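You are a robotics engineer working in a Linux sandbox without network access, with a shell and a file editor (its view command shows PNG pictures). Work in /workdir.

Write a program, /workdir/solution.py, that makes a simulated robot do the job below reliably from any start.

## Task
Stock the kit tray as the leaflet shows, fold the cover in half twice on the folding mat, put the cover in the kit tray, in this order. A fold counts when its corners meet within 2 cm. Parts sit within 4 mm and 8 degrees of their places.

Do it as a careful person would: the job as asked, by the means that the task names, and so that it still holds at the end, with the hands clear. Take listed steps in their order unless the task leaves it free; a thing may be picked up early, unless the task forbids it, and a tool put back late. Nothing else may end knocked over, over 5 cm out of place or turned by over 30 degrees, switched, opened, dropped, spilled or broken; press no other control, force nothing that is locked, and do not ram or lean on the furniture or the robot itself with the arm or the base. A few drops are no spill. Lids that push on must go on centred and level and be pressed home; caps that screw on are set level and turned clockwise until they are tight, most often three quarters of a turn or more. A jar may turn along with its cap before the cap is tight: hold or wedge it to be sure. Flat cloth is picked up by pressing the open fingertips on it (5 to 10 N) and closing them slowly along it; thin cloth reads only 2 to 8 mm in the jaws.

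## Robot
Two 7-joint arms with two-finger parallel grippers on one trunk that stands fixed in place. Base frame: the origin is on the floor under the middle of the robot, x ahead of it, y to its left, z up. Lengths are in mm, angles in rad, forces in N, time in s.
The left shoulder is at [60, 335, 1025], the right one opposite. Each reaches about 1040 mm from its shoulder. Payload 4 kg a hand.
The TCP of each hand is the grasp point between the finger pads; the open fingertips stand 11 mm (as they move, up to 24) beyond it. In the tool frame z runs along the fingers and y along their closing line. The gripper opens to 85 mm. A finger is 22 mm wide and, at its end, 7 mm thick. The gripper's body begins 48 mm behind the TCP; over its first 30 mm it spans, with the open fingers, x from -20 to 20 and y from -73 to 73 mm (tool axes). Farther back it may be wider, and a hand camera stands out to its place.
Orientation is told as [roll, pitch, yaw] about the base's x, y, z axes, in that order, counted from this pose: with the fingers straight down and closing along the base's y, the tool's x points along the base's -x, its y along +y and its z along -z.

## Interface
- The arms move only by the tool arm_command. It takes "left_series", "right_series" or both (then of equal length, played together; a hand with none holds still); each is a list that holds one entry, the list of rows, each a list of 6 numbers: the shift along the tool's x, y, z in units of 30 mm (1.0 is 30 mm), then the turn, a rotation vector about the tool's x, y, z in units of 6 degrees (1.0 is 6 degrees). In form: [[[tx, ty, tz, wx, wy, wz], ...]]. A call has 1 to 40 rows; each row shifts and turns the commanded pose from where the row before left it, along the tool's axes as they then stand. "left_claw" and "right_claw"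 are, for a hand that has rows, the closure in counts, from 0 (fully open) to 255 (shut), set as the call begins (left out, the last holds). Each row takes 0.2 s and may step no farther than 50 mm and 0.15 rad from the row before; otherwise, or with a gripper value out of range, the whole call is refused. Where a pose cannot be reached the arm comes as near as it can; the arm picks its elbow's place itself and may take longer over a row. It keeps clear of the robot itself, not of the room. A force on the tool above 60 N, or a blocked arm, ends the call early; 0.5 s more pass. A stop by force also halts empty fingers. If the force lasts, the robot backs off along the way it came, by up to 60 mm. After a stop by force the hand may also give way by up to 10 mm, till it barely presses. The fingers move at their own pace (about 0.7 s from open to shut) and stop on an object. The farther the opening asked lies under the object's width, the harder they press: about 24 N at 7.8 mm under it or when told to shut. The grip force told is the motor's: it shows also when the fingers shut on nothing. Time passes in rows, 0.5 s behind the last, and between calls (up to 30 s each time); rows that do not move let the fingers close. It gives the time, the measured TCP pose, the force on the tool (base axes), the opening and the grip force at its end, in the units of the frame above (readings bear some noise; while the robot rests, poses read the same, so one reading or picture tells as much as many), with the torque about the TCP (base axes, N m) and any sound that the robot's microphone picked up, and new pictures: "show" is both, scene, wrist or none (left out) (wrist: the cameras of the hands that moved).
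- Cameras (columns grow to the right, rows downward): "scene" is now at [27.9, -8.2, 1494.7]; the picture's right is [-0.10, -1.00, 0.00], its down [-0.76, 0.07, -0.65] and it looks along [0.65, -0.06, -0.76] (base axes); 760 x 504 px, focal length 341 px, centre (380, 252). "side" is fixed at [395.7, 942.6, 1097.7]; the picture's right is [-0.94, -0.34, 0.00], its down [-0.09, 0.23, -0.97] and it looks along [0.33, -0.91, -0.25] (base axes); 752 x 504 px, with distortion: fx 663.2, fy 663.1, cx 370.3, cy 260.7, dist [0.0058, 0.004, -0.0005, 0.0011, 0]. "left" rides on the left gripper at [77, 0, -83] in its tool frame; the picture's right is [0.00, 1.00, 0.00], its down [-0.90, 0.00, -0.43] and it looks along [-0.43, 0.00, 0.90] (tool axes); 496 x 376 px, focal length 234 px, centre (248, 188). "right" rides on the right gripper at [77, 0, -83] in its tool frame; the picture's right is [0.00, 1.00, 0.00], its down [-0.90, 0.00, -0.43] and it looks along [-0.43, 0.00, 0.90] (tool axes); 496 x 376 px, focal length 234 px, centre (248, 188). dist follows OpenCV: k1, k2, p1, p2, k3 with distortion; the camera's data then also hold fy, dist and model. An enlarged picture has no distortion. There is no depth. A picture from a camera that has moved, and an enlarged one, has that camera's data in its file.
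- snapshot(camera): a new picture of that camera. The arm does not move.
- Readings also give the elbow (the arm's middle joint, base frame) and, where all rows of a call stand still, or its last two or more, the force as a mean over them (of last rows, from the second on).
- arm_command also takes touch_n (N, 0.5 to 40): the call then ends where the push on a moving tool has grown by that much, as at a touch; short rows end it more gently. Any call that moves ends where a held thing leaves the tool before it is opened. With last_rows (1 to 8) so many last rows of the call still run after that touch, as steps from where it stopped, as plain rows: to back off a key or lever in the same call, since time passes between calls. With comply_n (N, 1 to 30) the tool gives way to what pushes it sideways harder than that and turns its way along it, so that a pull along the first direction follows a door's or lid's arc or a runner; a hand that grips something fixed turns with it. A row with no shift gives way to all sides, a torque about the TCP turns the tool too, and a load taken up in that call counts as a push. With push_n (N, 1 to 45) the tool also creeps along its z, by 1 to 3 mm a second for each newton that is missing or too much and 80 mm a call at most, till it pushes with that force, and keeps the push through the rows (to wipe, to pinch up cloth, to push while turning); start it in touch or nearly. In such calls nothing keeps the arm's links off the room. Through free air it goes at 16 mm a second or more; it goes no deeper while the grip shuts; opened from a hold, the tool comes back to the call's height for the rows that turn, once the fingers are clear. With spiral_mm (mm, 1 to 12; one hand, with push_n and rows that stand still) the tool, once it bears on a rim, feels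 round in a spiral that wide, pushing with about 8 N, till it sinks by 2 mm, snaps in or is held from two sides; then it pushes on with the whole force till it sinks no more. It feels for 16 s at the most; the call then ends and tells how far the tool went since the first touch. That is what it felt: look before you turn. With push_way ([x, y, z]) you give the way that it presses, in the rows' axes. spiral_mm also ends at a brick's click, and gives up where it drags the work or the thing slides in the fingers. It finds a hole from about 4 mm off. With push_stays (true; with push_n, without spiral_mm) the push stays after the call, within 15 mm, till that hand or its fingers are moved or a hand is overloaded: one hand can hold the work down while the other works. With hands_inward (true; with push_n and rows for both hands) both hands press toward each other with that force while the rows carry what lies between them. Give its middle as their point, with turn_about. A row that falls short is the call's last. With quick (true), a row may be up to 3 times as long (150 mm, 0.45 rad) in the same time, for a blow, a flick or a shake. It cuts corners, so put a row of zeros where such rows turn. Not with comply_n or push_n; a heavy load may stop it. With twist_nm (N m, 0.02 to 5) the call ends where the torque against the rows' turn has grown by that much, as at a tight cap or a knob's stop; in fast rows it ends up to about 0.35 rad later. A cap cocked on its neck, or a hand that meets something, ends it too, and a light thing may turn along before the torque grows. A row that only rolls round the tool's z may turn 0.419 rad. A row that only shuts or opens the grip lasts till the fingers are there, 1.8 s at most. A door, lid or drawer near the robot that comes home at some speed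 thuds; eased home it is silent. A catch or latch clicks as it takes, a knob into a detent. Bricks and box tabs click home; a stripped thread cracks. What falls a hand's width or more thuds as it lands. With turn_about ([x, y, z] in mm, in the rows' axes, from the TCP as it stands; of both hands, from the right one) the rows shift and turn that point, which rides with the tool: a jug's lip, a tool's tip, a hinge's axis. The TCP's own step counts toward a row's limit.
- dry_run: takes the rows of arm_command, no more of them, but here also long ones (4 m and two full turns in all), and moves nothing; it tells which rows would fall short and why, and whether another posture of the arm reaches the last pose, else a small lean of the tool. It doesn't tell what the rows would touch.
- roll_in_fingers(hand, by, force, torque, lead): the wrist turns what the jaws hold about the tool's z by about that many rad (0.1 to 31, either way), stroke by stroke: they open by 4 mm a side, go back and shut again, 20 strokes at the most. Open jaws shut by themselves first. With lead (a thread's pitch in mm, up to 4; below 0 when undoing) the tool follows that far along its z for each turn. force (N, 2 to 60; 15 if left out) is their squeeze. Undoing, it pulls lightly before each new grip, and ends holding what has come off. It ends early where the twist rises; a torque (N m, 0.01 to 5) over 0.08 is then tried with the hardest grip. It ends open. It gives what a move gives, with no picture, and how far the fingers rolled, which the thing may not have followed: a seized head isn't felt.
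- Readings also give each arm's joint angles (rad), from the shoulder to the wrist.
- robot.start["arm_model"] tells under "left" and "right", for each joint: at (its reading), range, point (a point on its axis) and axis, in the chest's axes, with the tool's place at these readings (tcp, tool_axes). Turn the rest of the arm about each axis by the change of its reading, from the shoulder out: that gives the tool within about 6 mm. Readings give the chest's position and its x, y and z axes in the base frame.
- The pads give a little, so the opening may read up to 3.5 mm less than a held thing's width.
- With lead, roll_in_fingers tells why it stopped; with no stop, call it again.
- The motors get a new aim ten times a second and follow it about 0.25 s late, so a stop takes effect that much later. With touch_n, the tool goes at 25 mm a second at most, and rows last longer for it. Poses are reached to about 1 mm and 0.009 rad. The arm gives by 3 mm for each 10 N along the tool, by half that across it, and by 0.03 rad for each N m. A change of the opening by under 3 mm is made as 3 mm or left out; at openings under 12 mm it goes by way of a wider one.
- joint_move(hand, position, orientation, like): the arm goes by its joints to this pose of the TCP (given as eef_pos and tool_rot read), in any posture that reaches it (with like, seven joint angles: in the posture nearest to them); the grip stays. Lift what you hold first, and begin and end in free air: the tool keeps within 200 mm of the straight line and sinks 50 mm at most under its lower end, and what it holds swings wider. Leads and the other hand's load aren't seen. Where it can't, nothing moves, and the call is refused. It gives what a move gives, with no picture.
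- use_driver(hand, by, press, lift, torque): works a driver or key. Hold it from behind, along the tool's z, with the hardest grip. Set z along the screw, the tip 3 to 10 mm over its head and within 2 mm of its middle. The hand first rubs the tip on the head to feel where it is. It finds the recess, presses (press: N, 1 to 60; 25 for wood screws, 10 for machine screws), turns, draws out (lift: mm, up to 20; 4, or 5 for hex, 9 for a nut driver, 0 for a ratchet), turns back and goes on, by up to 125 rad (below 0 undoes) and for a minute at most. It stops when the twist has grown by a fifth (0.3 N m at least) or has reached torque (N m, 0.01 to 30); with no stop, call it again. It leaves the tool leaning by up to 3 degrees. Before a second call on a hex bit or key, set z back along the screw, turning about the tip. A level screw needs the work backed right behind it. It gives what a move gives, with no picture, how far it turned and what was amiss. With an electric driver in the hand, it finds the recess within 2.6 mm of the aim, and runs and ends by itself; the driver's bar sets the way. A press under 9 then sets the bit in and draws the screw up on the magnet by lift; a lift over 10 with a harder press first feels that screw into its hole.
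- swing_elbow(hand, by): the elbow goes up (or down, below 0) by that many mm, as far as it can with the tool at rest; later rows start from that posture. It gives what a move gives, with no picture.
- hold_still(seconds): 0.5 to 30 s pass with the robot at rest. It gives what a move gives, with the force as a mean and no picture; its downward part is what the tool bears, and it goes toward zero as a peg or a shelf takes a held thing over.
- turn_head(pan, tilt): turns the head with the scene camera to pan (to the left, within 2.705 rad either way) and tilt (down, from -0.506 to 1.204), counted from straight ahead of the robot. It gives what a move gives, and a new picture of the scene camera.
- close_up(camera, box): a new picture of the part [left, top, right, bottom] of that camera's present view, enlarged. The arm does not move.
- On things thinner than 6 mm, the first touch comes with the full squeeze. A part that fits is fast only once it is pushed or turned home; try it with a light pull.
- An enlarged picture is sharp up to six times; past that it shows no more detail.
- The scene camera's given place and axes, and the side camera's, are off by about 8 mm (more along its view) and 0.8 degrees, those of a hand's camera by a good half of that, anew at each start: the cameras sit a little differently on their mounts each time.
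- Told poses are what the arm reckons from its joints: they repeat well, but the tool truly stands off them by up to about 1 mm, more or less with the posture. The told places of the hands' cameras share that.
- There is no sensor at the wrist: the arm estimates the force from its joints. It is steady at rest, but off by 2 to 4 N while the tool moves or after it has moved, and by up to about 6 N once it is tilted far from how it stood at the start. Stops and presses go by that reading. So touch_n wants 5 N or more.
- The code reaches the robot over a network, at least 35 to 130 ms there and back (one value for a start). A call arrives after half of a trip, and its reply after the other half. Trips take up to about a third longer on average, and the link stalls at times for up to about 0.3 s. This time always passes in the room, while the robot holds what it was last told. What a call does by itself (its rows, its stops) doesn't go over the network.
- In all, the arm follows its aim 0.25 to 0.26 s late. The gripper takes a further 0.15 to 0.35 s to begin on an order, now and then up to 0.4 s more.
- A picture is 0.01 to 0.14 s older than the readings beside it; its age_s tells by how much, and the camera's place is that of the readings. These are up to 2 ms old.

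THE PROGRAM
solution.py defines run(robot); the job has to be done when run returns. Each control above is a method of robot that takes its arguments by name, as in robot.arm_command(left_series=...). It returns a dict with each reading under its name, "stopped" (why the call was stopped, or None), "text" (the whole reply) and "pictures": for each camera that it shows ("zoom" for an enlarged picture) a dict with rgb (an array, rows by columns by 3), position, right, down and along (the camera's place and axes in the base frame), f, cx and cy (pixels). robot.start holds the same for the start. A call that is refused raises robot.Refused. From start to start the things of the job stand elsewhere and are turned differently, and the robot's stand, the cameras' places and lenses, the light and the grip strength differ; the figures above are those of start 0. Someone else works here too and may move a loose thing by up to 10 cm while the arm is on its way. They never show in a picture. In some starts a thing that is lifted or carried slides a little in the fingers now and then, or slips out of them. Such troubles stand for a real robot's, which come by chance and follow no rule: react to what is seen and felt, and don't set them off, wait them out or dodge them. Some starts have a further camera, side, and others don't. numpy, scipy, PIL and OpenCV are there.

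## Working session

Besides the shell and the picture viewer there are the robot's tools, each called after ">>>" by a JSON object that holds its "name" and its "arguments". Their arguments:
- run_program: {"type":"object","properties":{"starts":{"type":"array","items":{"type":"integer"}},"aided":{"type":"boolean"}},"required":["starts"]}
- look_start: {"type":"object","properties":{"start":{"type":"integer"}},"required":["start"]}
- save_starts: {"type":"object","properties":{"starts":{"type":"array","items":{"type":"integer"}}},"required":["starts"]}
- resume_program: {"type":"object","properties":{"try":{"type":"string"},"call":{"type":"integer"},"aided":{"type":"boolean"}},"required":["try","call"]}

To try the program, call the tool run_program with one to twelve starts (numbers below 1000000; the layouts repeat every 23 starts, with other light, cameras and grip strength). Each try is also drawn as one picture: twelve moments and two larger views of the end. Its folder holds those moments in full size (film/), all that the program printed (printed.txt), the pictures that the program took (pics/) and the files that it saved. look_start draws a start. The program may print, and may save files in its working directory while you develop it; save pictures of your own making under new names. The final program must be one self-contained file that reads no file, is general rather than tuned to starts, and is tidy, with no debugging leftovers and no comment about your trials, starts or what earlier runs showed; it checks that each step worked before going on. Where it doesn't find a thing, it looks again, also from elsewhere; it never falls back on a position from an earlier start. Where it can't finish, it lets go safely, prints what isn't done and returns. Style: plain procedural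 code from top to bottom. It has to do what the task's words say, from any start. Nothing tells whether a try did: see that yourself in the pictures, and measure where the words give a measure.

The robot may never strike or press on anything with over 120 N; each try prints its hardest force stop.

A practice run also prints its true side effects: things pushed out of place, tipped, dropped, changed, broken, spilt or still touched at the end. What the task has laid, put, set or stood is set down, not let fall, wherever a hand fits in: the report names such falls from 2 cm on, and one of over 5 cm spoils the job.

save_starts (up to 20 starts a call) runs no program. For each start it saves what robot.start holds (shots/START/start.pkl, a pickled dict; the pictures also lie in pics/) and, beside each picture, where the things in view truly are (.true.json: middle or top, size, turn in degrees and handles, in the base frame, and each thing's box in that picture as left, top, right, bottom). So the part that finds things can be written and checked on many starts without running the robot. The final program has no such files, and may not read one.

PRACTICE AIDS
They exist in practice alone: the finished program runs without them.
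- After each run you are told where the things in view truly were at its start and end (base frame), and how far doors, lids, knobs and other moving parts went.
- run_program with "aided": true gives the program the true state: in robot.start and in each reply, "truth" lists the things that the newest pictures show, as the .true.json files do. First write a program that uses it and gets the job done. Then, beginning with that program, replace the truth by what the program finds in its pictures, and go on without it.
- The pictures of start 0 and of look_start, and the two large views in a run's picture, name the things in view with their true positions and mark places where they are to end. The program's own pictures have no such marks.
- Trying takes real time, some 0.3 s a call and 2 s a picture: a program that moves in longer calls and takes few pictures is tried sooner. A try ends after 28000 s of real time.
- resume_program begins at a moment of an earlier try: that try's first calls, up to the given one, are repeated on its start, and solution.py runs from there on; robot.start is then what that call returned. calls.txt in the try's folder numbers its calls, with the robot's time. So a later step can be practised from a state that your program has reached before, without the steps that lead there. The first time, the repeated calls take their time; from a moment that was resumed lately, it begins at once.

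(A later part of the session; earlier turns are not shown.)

```bash
cd /workdir; cat dev/fold.py; cat dev/main.py
```

```text
def lip_pose(x, y, z, jaws):
    """The right hand pointing at the table's edge, with the end of its lower pad at this height over the table."""
    pose = vec(x, y, room["table"] + z, -np.pi / 2, CLAMP_LEAN, 0)
    pose[:3] += jaws / 2 * vec(np.cos(CLAMP_LEAN), 0, np.sin(CLAMP_LEAN)) - tip_length(jaws) * axes(pose)[:, 2]
    return pose


def come_to_edge(robot, x, y):
    route = [lip_pose(x - 20, max(y - 150, -30), 120, CLAMP), lip_pose(x - 10, y, 20, CLAMP), lip_pose(x, y, -26, CLAMP)]
    return move(robot, {"right": route}, grip={"right": CLAMP}, rest=1)


def feel_edge(robot):
    """Find the table's near edge by touching it until two touches agree."""
    near, y = room["mat"][0] - MAT_SIZE[0] / 2, max(room["mat"][1] - 100, 90)
    touches = [near - 50]
    come_to_edge(robot, near - 60, y)
    while len(touches) < 3 or abs(touches[-1] - touches[-2]) > 2.5:
        move(robot, {"right": lip_pose(touches[-1] - 10, y, -26, CLAMP)}, rest=1)
        if len(touches) > 7 or move(robot, {"right": lip_pose(near + 10, y, -26, CLAMP)}, step=4, touch_n=5):
            raise RuntimeError("the table's edge was not found")
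        touches.append(here("right")[0] - lip_pose(0, y, -26, CLAMP)[0])
    room["edge"] = touches[-1]
    LOG('C edge', touches)
    move(robot, {"right": [lip_pose(near - 70, y, -26, CLAMP), lip_pose(near - 80, y - 50, 120, CLAMP), parked("right")]})


def ends_along(picture, place, way, reach):
    """Where the cover begins and ends on the line through the place, counted along its bearing."""
    grid = lattice((-reach, -8), (reach + 0.1, 8.1), 0.5)
    run = grid[is_cover(plan_view(picture, local_to_base(np.r_[place, way], grid), mat_top() + 2)).mean(1) > 0.5, 0, 0]
    LOG('C along', place, round(way, 2), run[[0, -1]] if len(run) else None)
    return run[[0, -1]] if len(run) else vec(0, 0)


def middle_along(picture, place, way, length):
    first, last = ends_along(picture, place, way, length / 2 + 45)
    return (first + last) / 2 if abs(last - first - length) < 25 else None


def first_lines(view):
    """In each row of a plan view, the index at which the top layer ends: at a fine line or with the cloth."""
    shade = cv2.GaussianBlur(np.log(np.ascontiguousarray(view).sum(-1) + 10), (0, 0), 0.8, sigmaY=3)
    sharp = np.abs(shade - cv2.GaussianBlur(shade, (0, 1), 2))
    return np.argmax((sharp > 0.008 + 4 * np.median(sharp)) | ~is_cover(view), axis=1)


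def near_edges(picture, frame, low, high):
    """The x at which the top layer, and that at which the whole cover, ends toward the robot in this box of the frame."""
    grid = lattice(low, high, 0.4)[::-1].transpose(1, 0, 2)
    view = plan_view(picture, local_to_base(frame, grid), mat_top() + 1.5)
    return grid[0, 0, 0] - 0.4 * np.median([first_lines(view), np.argmin(is_cover(view), axis=1)], axis=1)


def loose_tips(picture, frame):
    """The corners that show in the packet's outline near the frame's origin, in that frame."""
    outline = cover_outline(picture, frame[:2] - 80, frame[:2] + 80)
    if outline is None:
        return np.zeros((1, 2))
    outline = base_to_local(frame, outline)
    inward = outline @ (1, -1)
    return outline[(inward == minimum_filter1d(inward, 7, mode="wrap")) & (inward < inward.min() + 32)]


def look_from_beyond(robot, hand, frame):
    """An enlarged picture of the cover's edge at the frame's origin, from the side to which the frame's y points."""
    pose = np.r_[at_level(local_to_base(frame, (-40, 75)), mat_top() + 200), home_yaw(hand) + np.pi / 2 + frame[2], 0, 0]
    move(robot, {hand: shifted(pose, *-axes(pose) @ HAND_CAMERA)}, rest=2, grip={hand: 85})
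    region = at_level(local_to_base(frame, lattice((-45, -85), (96, 46), 10)), mat_top())
    return zoom_on(robot, hand, snap(robot, hand), region)


def first_fold(robot, corners):
    """Lift the cover by the middles of its sides, so that it hangs in halves, and draw it up over the table's edge."""
    depth = COVER_SIZE[0]
    across, ahead = unit(corners[2:].mean(0) - corners[:2].mean(0)), bearing(corners[1:3].mean(0) - corners[[0, 3]].mean(0))
    spots = {"left": corners[2:].mean(0) - 22 * across, "right": corners[:2].mean(0) + 22 * across}
    poses = {hand: pinch_pose(hand, spot, ahead) for hand, spot in spots.items()}
    if any(pose is None for pose in poses.values()):
        return False
    move(robot, {hand: shifted(pose, z=depth / 2 - 15) for hand, pose in poses.items()}, rest=2, grip={hand: PINCH for hand in HANDS})
    for hand, side in zip(HANDS, (1, -1)):
        off = middle_along(snap(robot, hand), spots[hand] - 14 * side * across, ahead, depth)
        if off is None:
            return False
        poses[hand][:2] += (off - 1) * heading(ahead)
    if not all(pinch_flat(robot, hand, pose) for hand, pose in poses.items()):
        return False
    points, yaws = {hand: pinch_point(hand)[:2] for hand in HANDS}, {hand: here(hand)[3] for hand in HANDS}
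    width, high, end = norm(points["left"] - points["right"]), depth / 2 + 35, depth / 2 - 31

    def abreast(*route):
        return {hand: [(room["edge"] + x, room["mat"][1] + side * width / 2, height, yaws[hand] - ahead) for x, height in route]
                for hand, side in zip(HANDS, (1, -1))}

    if not (carry_cloth(robot, {hand: [(*points[hand], height, yaws[hand]) for height in (100, high)] for hand in HANDS}, step=20)
            and carry_cloth(robot, abreast((-51, high), (-51, 110)), step=25)
            and carry_cloth(robot, abreast((39, 60), (end - 21, 24), (end, 12)), step=20)):
        return False
    stay(robot, HANDS, 3, grip={hand: 30 for hand in HANDS})
    carry_cloth(robot, abreast((end, 100)))
    return True


def halves_meet(robot, corners):
    """Whether the strip's top layer comes as far as the lower one at both its ends."""
    picture = look_at_mat(robot)[0]
    ends = [near_edges(picture, np.r_[place, 0], (-25, -18), (50, 18)) for place in (corners[0] + (0, 32), corners[3] - (0, 32))]
    LOG('C halves', [round(top - whole) for top, whole in ends])
    return all(top - whole < 12 for top, whole in ends)


def choose_grip(robot, corners):
    for hand, frame in (("left", np.r_[corners[3] + (20, 0), 0]), ("right", np.r_[corners[0] + (60, 0), -np.pi])):
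        look_from_beyond(robot, hand, frame)
        LOG('C end view', '#%d' % _D['n'], hand, frame.tolist(), _D.get('idx'))
    move(robot, {"right": parked("right")})
    acw = (_D['idx'][1] - _D['idx'][0]) % 4 == 1
    grip = (1.45, -0.5) if acw else [(0.1, 23), (0.35, 16), (0.05, 28)][int(abs(corners[0, 1]) * 100) % 3]
    LOG('C grip', acw, grip)
    return grip


def top_lead(robot, frame):
    """How far the packet's upper half reaches past the lower one at the loose corners; below 0 if it falls short."""
    picture = look_at_mat(robot)[0]
    tips = loose_tips(picture, frame)
    right, left = tips[np.argmin(tips[:, 1])], tips[np.argmax(tips[:, 1])]
    top = near_edges(picture, frame, right - (12, 34), (max(left[0], right[0]) + 22, right[1] - 12))[0]
    return (left - right).mean() * (1 if top - right[0] > max((left - right)[0] / 2, 7) else -1)


def clamp_overhang(robot, y):
    """Take both layers where they stand out over the table's edge: one finger under them, one over them."""
    x = room["edge"] - 1
    if not (come_to_edge(robot, x - 30, y)
            and move(robot, {"right": [lip_pose(x + dx, y, z, CLAMP) for dx, z in ((0, -26), (0, 9), (4, 11))]}, step=8)):
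        return False
    for jaws in (40, 26, 13, 0):
        move(robot, {"right": lip_pose(x + 4, y, 11, jaws)}, grip={"right": jaws}, rest=1)
    stay(robot, ["right"], 1)
    return opening("right") > 1.6


def second_fold(robot, corners, roll, offset):
    """Lift the strip by the middles of its long sides, draw it up over the table's edge and steer its fold toward the tray.

    The right hand's roll shifts one half against the other, so the strip is laid anew until its corners meet.
    """
    length, along = COVER_SIZE[1], bearing(corners[2:].mean(0) - corners[:2].mean(0))
    near, far = vec(room["edge"] + 15, corners[[0, 3], 1].mean()), corners[1:3].mean(0) - vec(26, 0)
    if not move(robot, {"left": shifted(pinch_pose("left", far, along), z=length / 2 - 20)}, rest=2, grip={"left": PINCH}):
        return False
    picture = snap(robot, "left")
    offs = [middle_along(picture, place, along, length) for place in (near, far)]
    crease = ends_along(picture, far, 0, 60)[1]
    if None in offs or abs(crease - 26) > 20:
        return False
    far += (crease - 26, offs[1] + 2.7)
    if not (clamp_overhang(robot, near[1] + offs[0] + offset) and pinch_flat(robot, "left", pinch_pose("left", far, along))):
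        return False
    left, right, yaw = pinch_point("left"), pinch_point("right"), here("left")[3]
    (x, y, _), half, quarter = (left + right) / 2, (left - right)[0] / 2, np.pi / 2

    def carry(*route, step=15):
        goals = {"left": [], "right": []}
        for x, y, height, way, roll in route:
            goals["left"].append(held_at("left", vec(x, y) + half * heading(way), height, yaw + way))
            pose = np.r_[vec(x, y) - half * heading(way), mat_top() + height + 2, way - quarter - roll, (1.0 if roll else 1.25) * heading(way)]
            goals["right"].append(shifted(pose, *-tip_length(0) * axes(pose)[:, 2]))
        return all(pose is not None for pose in goals["left"]) and move(robot, goals, step=step) and all(map(grips_cloth, HANDS))

    edge, lane, high = room["edge"], min(room["mat"][1] + 90, 290), length / 2 + 14
    goal = vec(room["tray"][0] + 9 - 0.3 * max(room["mat"][1] - 170, 0), room["mat"][1] - 218)
    lift = (x, y, 20, 0, 0), (x + 30, y, 120, 0, 0)
    for attempt in range(4):
        bend = [(goal[0] - 110 + 110 * np.sin(way), lane - 110 + 110 * np.cos(way), 14, quarter - way, roll) for way in np.linspace(0, quarter, 7)]
        if not (carry(*lift, (x + 40, y, high, 0, 0), step=20)
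                and carry((x + 20, lane, high, quarter / 3, 0), (x - 30, lane, high, quarter * 2 / 3, 0), (edge - 52, lane, high, quarter, 0),
                          (edge - 52, lane, 70, quarter, 0), step=25)
                and carry((edge + 23, lane, 35, quarter, roll / 2), (edge + 83, lane, 16, quarter, roll), bend[0])
                and carry(*bend[1:])
                and carry((*goal, 14, 0, roll))):
            return False
        lead = top_lead(robot, np.r_[goal + (-92, 180), 0])
        DELTA('laid %d roll %.2f lead %.0f' % (attempt, roll, lead))
        if -11 < lead < 12:
            break
        lift = (*goal + (-20, 38), 70, 0, roll / 2), (*goal + (-90, 138), 160, 0, 0)
        roll = np.clip(roll + lead / 35, -0.15, 1.45)
    stay(robot, HANDS, 3, grip={"left": 30, "right": 14})
    poses = {hand: here(hand) for hand in HANDS}
    move(robot, {"left": [shifted(poses["left"], z=25), shifted(poses["left"], z=100)],
                 "right": [shifted(poses["right"], x=-30, z=10), shifted(poses["right"], x=-60, z=100)]}, step=12)
    return True


def corners_in(picture, frame):
    """In the packet's frame: the top layer's corner, and the corners of lower layers that stand out beyond it."""
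    tips = loose_tips(picture, frame)
    top = outer = tips[np.argmin(tips @ (1, -1))]
    for _ in range(3):
        grid = lattice((top[0] + 4, outer[1] - 42), (top[0] + 28, outer[1] + 30), 0.4)
        y = outer[1] - 42 + 0.4 * np.median(first_lines(plan_view(picture, local_to_base(frame, grid), mat_top() + 1.5)))
        top = vec(near_edges(picture, frame, (outer[0] - 30, y - 18), (outer[0] + 28, y - 2))[0], y)
    lower = tips[np.linalg.norm(tips - top, axis=1) > 5]
    return top + (-2.5, 4.5), lower if len(lower) else tips


def span_of(points):
    return np.linalg.norm(points[:, None] - points, axis=-1).max()


def pull_top(robot, hand, frame, spot, way):
    """Pinch up the top layer at a spot of the packet's frame, and put it down again farther along this way."""
    if pinch_top(robot, hand, frame, spot):
        DELTA('top pinch %.1f' % opening(hand))
        one_layer = opening(hand) < 4
        lifted, shift = shifted(here(hand), z=12), local_to_base(frame, way * one_layer + (0, 2)) - frame[:2]
        move(robot, {hand: [lifted, shifted(lifted, *shift), shifted(lifted, *shift, -6)]}, step=6, rest=1)
    stay(robot, [hand], 3, grip={hand: 30})
    move(robot, {hand: shifted(here(hand), z=90)}, step=20)


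def match_corners(robot, hand, corners, limit):
    """Draw the top layer's corner onto the lower ones; true if all the corners that show then meet within the limit."""
    frame = corner_frame(corners)
    for attempt in range(4):
        top, lower = corners_in(look_from_beyond(robot, hand, frame), frame)
        way = (lower.min(0) + lower.max(0)) / 2 - top
        LOG('C view', '#%d' % _D['n'], True, hand, frame.tolist(), (-40, 75), 200, 0, _D.get('idx'))
        LOG('C corners', top, lower.round().tolist(), 'way', way, 'est %.1f' % span_of(np.r_[[top], lower]))
        DELTA('seen')
        if span_of(np.r_[[top], lower]) < limit:
            return True
        if attempt == 3 or span_of(lower) > limit or way[0] < -16 - 6 * attempt:
            return False
        pull_top(robot, hand, frame, top + (48, -60), way)


def pinch_fold(robot, corners, inset):
    """Pinch along the middle of the last fold, which gathers all layers."""
    frame, fold = corner_frame(corners), vec(corners[:, 0].mean(), corners[:2, 1].mean())
    inward = heading(frame[2] + np.pi / 2)
    poses = [pinch_pose("right", fold + inset * inward, frame[2] - change) for change in np.arange(0, 0.8, 0.05)]
    pose = next((pose for pose in poses if pose is not None and norm(pose[4:]) < 0.55), None)
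    if pose is None or not move(robot, {"right": shifted(pose, z=90)}, rest=2, grip={"right": PINCH}):
        return False
    pose = shifted(pose, *inward * ends_along(snap(robot, "right"), fold, bearing(inward), 40)[0])
    move(robot, {"right": shifted(pose, z=40)})
    move(robot, {"right": shifted(pose, z=10)}, step=5, touch_n=7)
    return press_and_close(robot, "right")


def draw_into_bay(robot):
    """Draw the packet, held low by its fold, over the rim into the tray's large bay."""
    rim, start = TRAY_SIZE[1] / 2, here("right")
    x, y = base_to_local(room["tray"], pinch_point("right"))
    stations = [(0.25, rim + 65, 34), (0.2, rim + 35, 42), (0.1, rim - 30, 42), (0, rim - 110, 25), (0, -62, 16), (0, -82, 14)]
    route = [(*local_to_base(room["tray"], (BAY - 4 + over * (BAY - 4 - x), along)), height, start[3])
             for over, along, height in stations if along < max(y - 25, -70)]
    if move(robot, {"right": shifted(start, z=12)}, step=8):
        carry_cloth(robot, {"right": route}, step=15)


def see_packet(robot):
    """The cover's outline anywhere between the mat and the tray, seen from the right hand, or None."""
    move(robot, {"right": over_tray(-90, 100, 330, -np.pi, 0.3)}, rest=2, grip={"right": 85})
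    picture = blacked(snap(robot, "right"), [middle + solid(kind, (-2, 0)) for kind, middle in known_parts()])
    return cover_outline(picture, room["tray"][:2] - 220, room["mat"][:2] + MAT_SIZE / 2)


def stow_cover(robot, corners):
    """Bring the packet into the tray; gives its corners there, or None if it has come apart or will not go in."""
    bay = np.r_[local_to_base(room["tray"], (BAY, 0)), room["tray"][2]]
    for attempt in range(6):
        TAG('stow', attempt)
        if pinch_fold(robot, corners, 9 + 3 * (attempt % 3)):
            DELTA('pinched')
            draw_into_bay(robot)
        stay(robot, ["right"], 3, grip={"right": 26 if grips_cloth("right") else PINCH})
        rise(robot, 150)
        outline = see_packet(robot)
        DELTA('end')
        C(robot, 'end', 'none')
        if outline is None or not is_rectangle(outline, COVER_SIZE / 2):
            break
        LOG('C bay', outside(bay, BAY_SIZE, outline).max())
        corners = corners_of(outline)
        if outside(bay, BAY_SIZE, outline).max() < 6:
            return corners
    return None


def fetch_back(robot):
    """If the cover has left the mat for the tray, lift it out by its top layer and bring it back."""
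    for attempt in range(3):
        outline = see_packet(robot)
        if outline is None or outside(room["mat"], MAT_SIZE, outline.mean(0)) < 0:
            return
        TAG('fetch', attempt)
        frame = corner_frame(corners_of(outline))
        if pinch_top(robot, "right", frame, base_to_local(frame, outline.mean(0)) * (0.65 + 0.2 * attempt)):
            carry_cloth(robot, {"right": [(*pinch_point("right")[:2], 120, here("right")[3])]}, step=15)
        give_up_hold(robot)


def fold_cover(robot, limit):
    """Spread the cover and fold it twice; gives the packet's corners, or None if it has to be done again."""
    corners = spread_cover(robot)
    C(robot, 'flat')
    MARK()
    TAG('fold 1')
    if not first_fold(robot, corners):
        return None
    outline = see_cover(robot)
    C(robot, 'strip')
    TAG('fold 2')
    corners = corners_of(outline)
    if not (is_rectangle(outline, COVER_SIZE / (2, 1)) and halves_meet(robot, corners) and second_fold(robot, corners, *choose_grip(robot, corners))):
        return None
    outline = see_cover(robot)
    C(robot, 'packet')
    TAG('match')
    if not (is_rectangle(outline, COVER_SIZE / 2) and match_corners(robot, "left", corners_of(outline), limit)):
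        return None
    outline = see_cover(robot)
    C(robot, 'tidy')
    return corners_of(outline) if is_rectangle(outline, COVER_SIZE / 2) else None


def pack_cover(robot):
    """Fold the cover and stow it, all over again and a little less fussily each time that its corners do not meet."""
    park(robot)
    feel_edge(robot)
    room["scene"] = developed("scene", face_head(robot, room["mat"][:2] - vec(0, 100)))
    LOG('ROOM', {k: v for k, v in room.items() if k not in ('arm_model', 'scene')})
    for attempt, limit in enumerate((12, 13, 14, 16, 18, 20, 20)):
        if attempt:
            LOG('C again')
            give_up_hold(robot)
            fetch_back(robot)
        corners = fold_cover(robot, limit + 1)
        corners = None if corners is None else stow_cover(robot, corners)
        if corners is not None and match_corners(robot, "right", corners, limit):
            return
    raise RuntimeError("the cover's corners could not be made to meet")


def stand_down(robot):
    """Let go of whatever is still held, and take the hands clear."""
    if room["held"]:
        empty_hand(robot)
    give_up_hold(robot)
    park(robot)


def run(robot):
    robot = Spy(robot)
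    begin(robot)
    steps = [(survey, "finding the things"), (stock_tray, "stocking the kit tray"), (pack_cover, "folding the cover and putting it in the tray")]
    for index, (step, _) in enumerate(steps):
        try:
            step(robot)
            LOG('ROOM', {k: v for k, v in room.items() if k not in ('arm_model', 'scene')})
        except (RuntimeError, robot.Refused) as trouble:
            LOG('C not done', trouble)
            print("Not done: %s; %s." % (", ".join(name for _, name in steps[index:]), trouble))
            break
    if "mat" in room:
        stand_down(robot)
    C(robot, 'final', 'none')
```

```bash
cd /workdir; cat dev/t_acc.py; cat dev/t_seq.py; cat dev/dbg.py; diff dev/fold.py dev/fold_v14.py
```

```text
from allenv import *
from t_view import views
import pickle,os
if len(sys.argv)>1:
    D=[]
    for pat in sys.argv[1:]:
      for run in sorted(glob.glob('/workdir/runs/%s_*'%pat)):
        try: R=room_of(run)
        except Exception as e: continue
        for v in views(run): v['room']=R; D.append(v)
    pickle.dump(D,open('/tmp/views.pkl','wb'))
D=pickle.load(open('/tmp/views.pkl','rb'))
rows=[]
for v in D:
    G['room'].clear(); G['room'].update(v['room'])
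    pic=developed(v['hand'],v['zoom']); top,lower=corners_in(pic,v['frame'])
    c=v['corners']; loc=np.c_[base_to_local(v['frame'],c),c[:,2]-743]
    gap=np.linalg.norm(c[:,None]-c,axis=-1).max(); gap2=np.linalg.norm(c[:,None,:2]-c[:,:2],axis=-1).max()
    way = (lower.min(0) + lower.max(0)) / 2 - top + (3.5, -6 if len(lower) == 1 else -4)
    spread=np.linalg.norm(lower[:, None] - lower, axis=-1).max()
    pts=np.r_[[top+(-2,4)],lower]; est=np.linalg.norm(pts[:,None]-pts,axis=-1).max()
    rows.append((est,'%s #%d %s est %4.1f way %4.1f spr %4.1f TRUE %4.1f (%4.1f) top %s lower %s | %s'%(v['run'][14:].replace('_start','/'),v['n'],v['hand'][0],est,norm(way),spread,gap,gap2,top.round().astype(int).tolist(),lower.round().astype(int).tolist(),' '.join('%d,%d,%d'%tuple(p) for p in loc))))
for r in sorted(rows): 
    if r[0]<27: print(r[1])
print(len(rows))
import sys,glob,re,numpy as np
for pat in sys.argv[1:]:
  for d in sorted(glob.glob('/workdir/runs/%s*'%pat)):
    L=open(d+'/log.txt').read().split('\n'); s=''; op=0; act=None
    for l in L:
        if l.startswith('      cover'): op=float(l.split()[-2])
        if l.startswith('== spread'):
            if l.endswith(' 0'): s+='\n%-7s'%d[14:].replace('_start','/')
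            s+=' %d%%'%(op*100); act='T'; cost=''
        if l.startswith('quad') and op>0.85:
            v=re.findall(r'\[([^\[\]]*)\] ragged (\S+)',l)[0]; e=np.array(v[0].split(),float)
            if e[0]<40: s+='(%d,%d r%d)'%(e[1],e[3],float(v[1]))
        if l.startswith('tips') and not l.rstrip().endswith('[]'): act='E'; cost=l.split('best')[1].split()[0]
        if l.startswith('width'): s+=' -%s%s:%d->'%(act,cost,float(l.split()[1]))
        if l.startswith('C flat'):
            o=np.array(eval(re.search(r'\[\[.*?\]\]',l).group(0)),float); s+=' FLAT'
    print(s,end='')
print()


import time as _time, pickle as _pickle, json as _json
np.set_printoptions(precision=2, suppress=True, linewidth=220)
_D = {'n': 0, 'truth': {}}
def LOG(*a):
    with open('log.txt', 'a') as f: print(*a, file=f)
def cover():
    return _D['truth'].get('cover')
class Spy:
    def __init__(s, robot):
        s._r = robot; s.start = robot.start; s.Refused = robot.Refused
        for t in robot.start.get('truth') or []: _D['truth'][t['name']] = t
    def __getattr__(s, name):
        def call(**kw):
            _D['n'] += 1
            r = getattr(s._r, name)(**kw)
            hs = [h for h in ('left', 'right') if h + '_series' in kw or kw.get('hand') == h]
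            o = {k: (round(v, 2) if isinstance(v, float) else v) for k, v in kw.items() if not k.endswith('_series') and k != 'push_way'}
            n = [len(kw[k][0]) for k in kw if k.endswith('_series')][:1]
            (hs or name == 'close_up') and LOG('#%d' % _D['n'], r.get('t', ''), name[:5], *n, *['%s=%s' % a for a in o.items()], *['|%s %s r%s F%s w%s e%d' % (h[0], r[h + '_eef_pos'], np.round(r[h + '_tool_rot'], 2).tolist(), r[h + '_force'], r[h + '_gripper_width'], r[h + '_elbow'][1]) for h in hs if h + '_eef_pos' in r])
            if hs:
                for l in r['text'].split('\n'):
                    if not l.startswith(('t:', 'left_', 'right_', 'chest', 'head', 'left joints', 'right joints')): LOG('   !', l)
            for t in r.get('truth') or []: _D['truth'][t['name']] = t
            _D['all'] = r.get('truth')
            if room.get('held') and r.get('truth'):
                pl, fr = measured('right')
                for t in r['truth']:
                    if t['name'].endswith(room['held']['kind']) and norm(np.array(t['centre']) - pl) < 70: LOG('      inhand', fr.T @ (np.array(t['centre']) - pl), t['centre'], 'tilt', t.get('tilt'))
            c = cover()
            if c and c['own_corners'] != _D.get('lastc'):
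                _D['lastc'] = c['own_corners']
                LOG('      cover', np.array(c['own_corners']).astype(int).tolist(), c['lies_open'], c['top_z'])
            if r.get('pictures'):
                with open('calls.jsonl', 'a') as f:
                    print(_json.dumps({'n': _D['n'], 'cams': list(r['pictures']), 'truth': r.get('truth'), 'tag': _D.get('tag'), 'now': {k: v for k, v in {**now, **r}.items() if k.startswith(('left_', 'right_'))}}), file=f)
            return r
        return call
def TAG(*a):
    _D['tag'] = ' '.join(map(str, a)); LOG('==', *a)
def SHOW(robot, *hands):
    for h in hands: robot.snapshot(camera=h)
P = dict(inset=26, left=0.5, right=-4, slack=0, up=2, roll=1.45, bite=57, lay=('low', 0))
def C(robot, tag, *cams):
    for c in cams:
        if c == 't': zoom_on(robot, 'scene', room['scene'], at_level([room['tray'][:2] + d for d in ((-130, -170), (-130, 400), (180, 400), (180, -170))], 742))
        elif c != 'none': SHOW(robot, c)
    if not cams: zoom_on(robot, 'scene', room['scene'], at_level([room['mat'][:2] + d for d in ((-300, -330), (-300, 260), (220, 260), (220, -330))], 742))
    if not cover(): return True
    o = np.array(cover()['own_corners'])
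    D = np.linalg.norm(o[:, None] - o, axis=-1)[np.triu_indices(4, 1)]
    LOG('C', tag, '#%d' % _D['n'], round(opening('left'), 1), round(opening('right'), 1), o.astype(int).tolist(), np.sort(D).astype(int).tolist())
    return True

def MARK():
    if cover():
        o = np.array(cover()['own_corners']); _D['idx'] = [int(np.argmax((o - o.mean(0))[:, :2] @ w)) for w in ((-1, -1), (1, -1), (1, 1), (-1, 1))]
def DELTA(tag):
    if cover() and 'idx' in _D:
        o = np.array(cover()['own_corners'])[_D['idx']]
        LOG('C delta', tag, 'acw' if (_D['idx'][1] - _D['idx'][0]) % 4 == 1 else 'cw', 'w%.1f' % opening('right'), '%d,%d' % tuple(o[0, :2]), *['%d,%d,%d' % tuple(p - o[0]) for p in o[1:]], 'gap %.0f' % np.linalg.norm(o[:, None] - o, axis=-1).max())
67,74d66
< def look_from_beyond(robot, hand, frame):
<     """An enlarged picture of the cover's edge at the frame's origin, from the side to which the frame's y points."""
<     pose = np.r_[at_level(local_to_base(frame, (-40, 75)), mat_top() + 200), home_yaw(hand) + np.pi / 2 + frame[2], 0, 0]
<     move(robot, {hand: shifted(pose, *-axes(pose) @ HAND_CAMERA)}, rest=2, grip={hand: 85})
<     region = at_level(local_to_base(frame, lattice((-45, -85), (96, 46), 10)), mat_top())
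<     return zoom_on(robot, hand, snap(robot, hand), region)
< 
< 
115,125d106
< def choose_grip(robot, corners):
<     for hand, frame in (("left", np.r_[corners[3] + (20, 0), 0]), ("right", np.r_[corners[0] + (60, 0), -np.pi])):
<         look_from_beyond(robot, hand, frame)
<         LOG('C end view', '#%d' % _D['n'], hand, frame.tolist(), _D.get('idx'))
<     move(robot, {"right": parked("right")})
<     acw = (_D['idx'][1] - _D['idx'][0]) % 4 == 1
<     grip = (1.45, -0.5) if acw else [(0.1, 23), (0.35, 16), (0.05, 28)][int(abs(corners[0, 1]) * 100) % 3]
<     LOG('C grip', acw, grip)
<     return grip
< 
< 
147c128
< def second_fold(robot, corners, roll, offset):
---
> def second_fold(robot, corners):
162c143
<     if not (clamp_overhang(robot, near[1] + offs[0] + offset) and pinch_flat(robot, "left", pinch_pose("left", far, along))):
---
>     if not (clamp_overhang(robot, near[1] + offs[0] + 16) and pinch_flat(robot, "left", pinch_pose("left", far, along))):
175c156
<     edge, lane, high = room["edge"], min(room["mat"][1] + 90, 290), length / 2 + 14
---
>     edge, lane, high, roll = room["edge"], min(room["mat"][1] + 90, 290), length / 2 + 14, 0.6
189c170
<         if -11 < lead < 12:
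---
>         if -6 < lead < 11:
192c173
<         roll = np.clip(roll + lead / 35, -0.15, 1.45)
---
>         roll = np.clip(roll + (lead - 3) / 35, 0.1, 1.45)
211a193,200
> def see_corners(robot, hand, frame):
>     """Look at the packet's loose corners from beyond them."""
>     pose = np.r_[at_level(local_to_base(frame, (-40, 75)), mat_top() + 200), home_yaw(hand) + np.pi / 2 + frame[2], 0, 0]
>     move(robot, {hand: shifted(pose, *-axes(pose) @ HAND_CAMERA)}, rest=2, grip={hand: 85})
>     region = at_level(local_to_base(frame, lattice((-45, -85), (96, 46), 10)), mat_top())
>     return corners_in(zoom_on(robot, hand, snap(robot, hand), region), frame)
> 
> 
231c220
<         top, lower = corners_in(look_from_beyond(robot, hand, frame), frame)
---
>         top, lower = see_corners(robot, hand, frame)
322c311
<     if not (is_rectangle(outline, COVER_SIZE / (2, 1)) and halves_meet(robot, corners) and second_fold(robot, corners, *choose_grip(robot, corners))):
---
>     if not (is_rectangle(outline, COVER_SIZE / (2, 1)) and halves_meet(robot, corners) and second_fold(robot, corners)):
```

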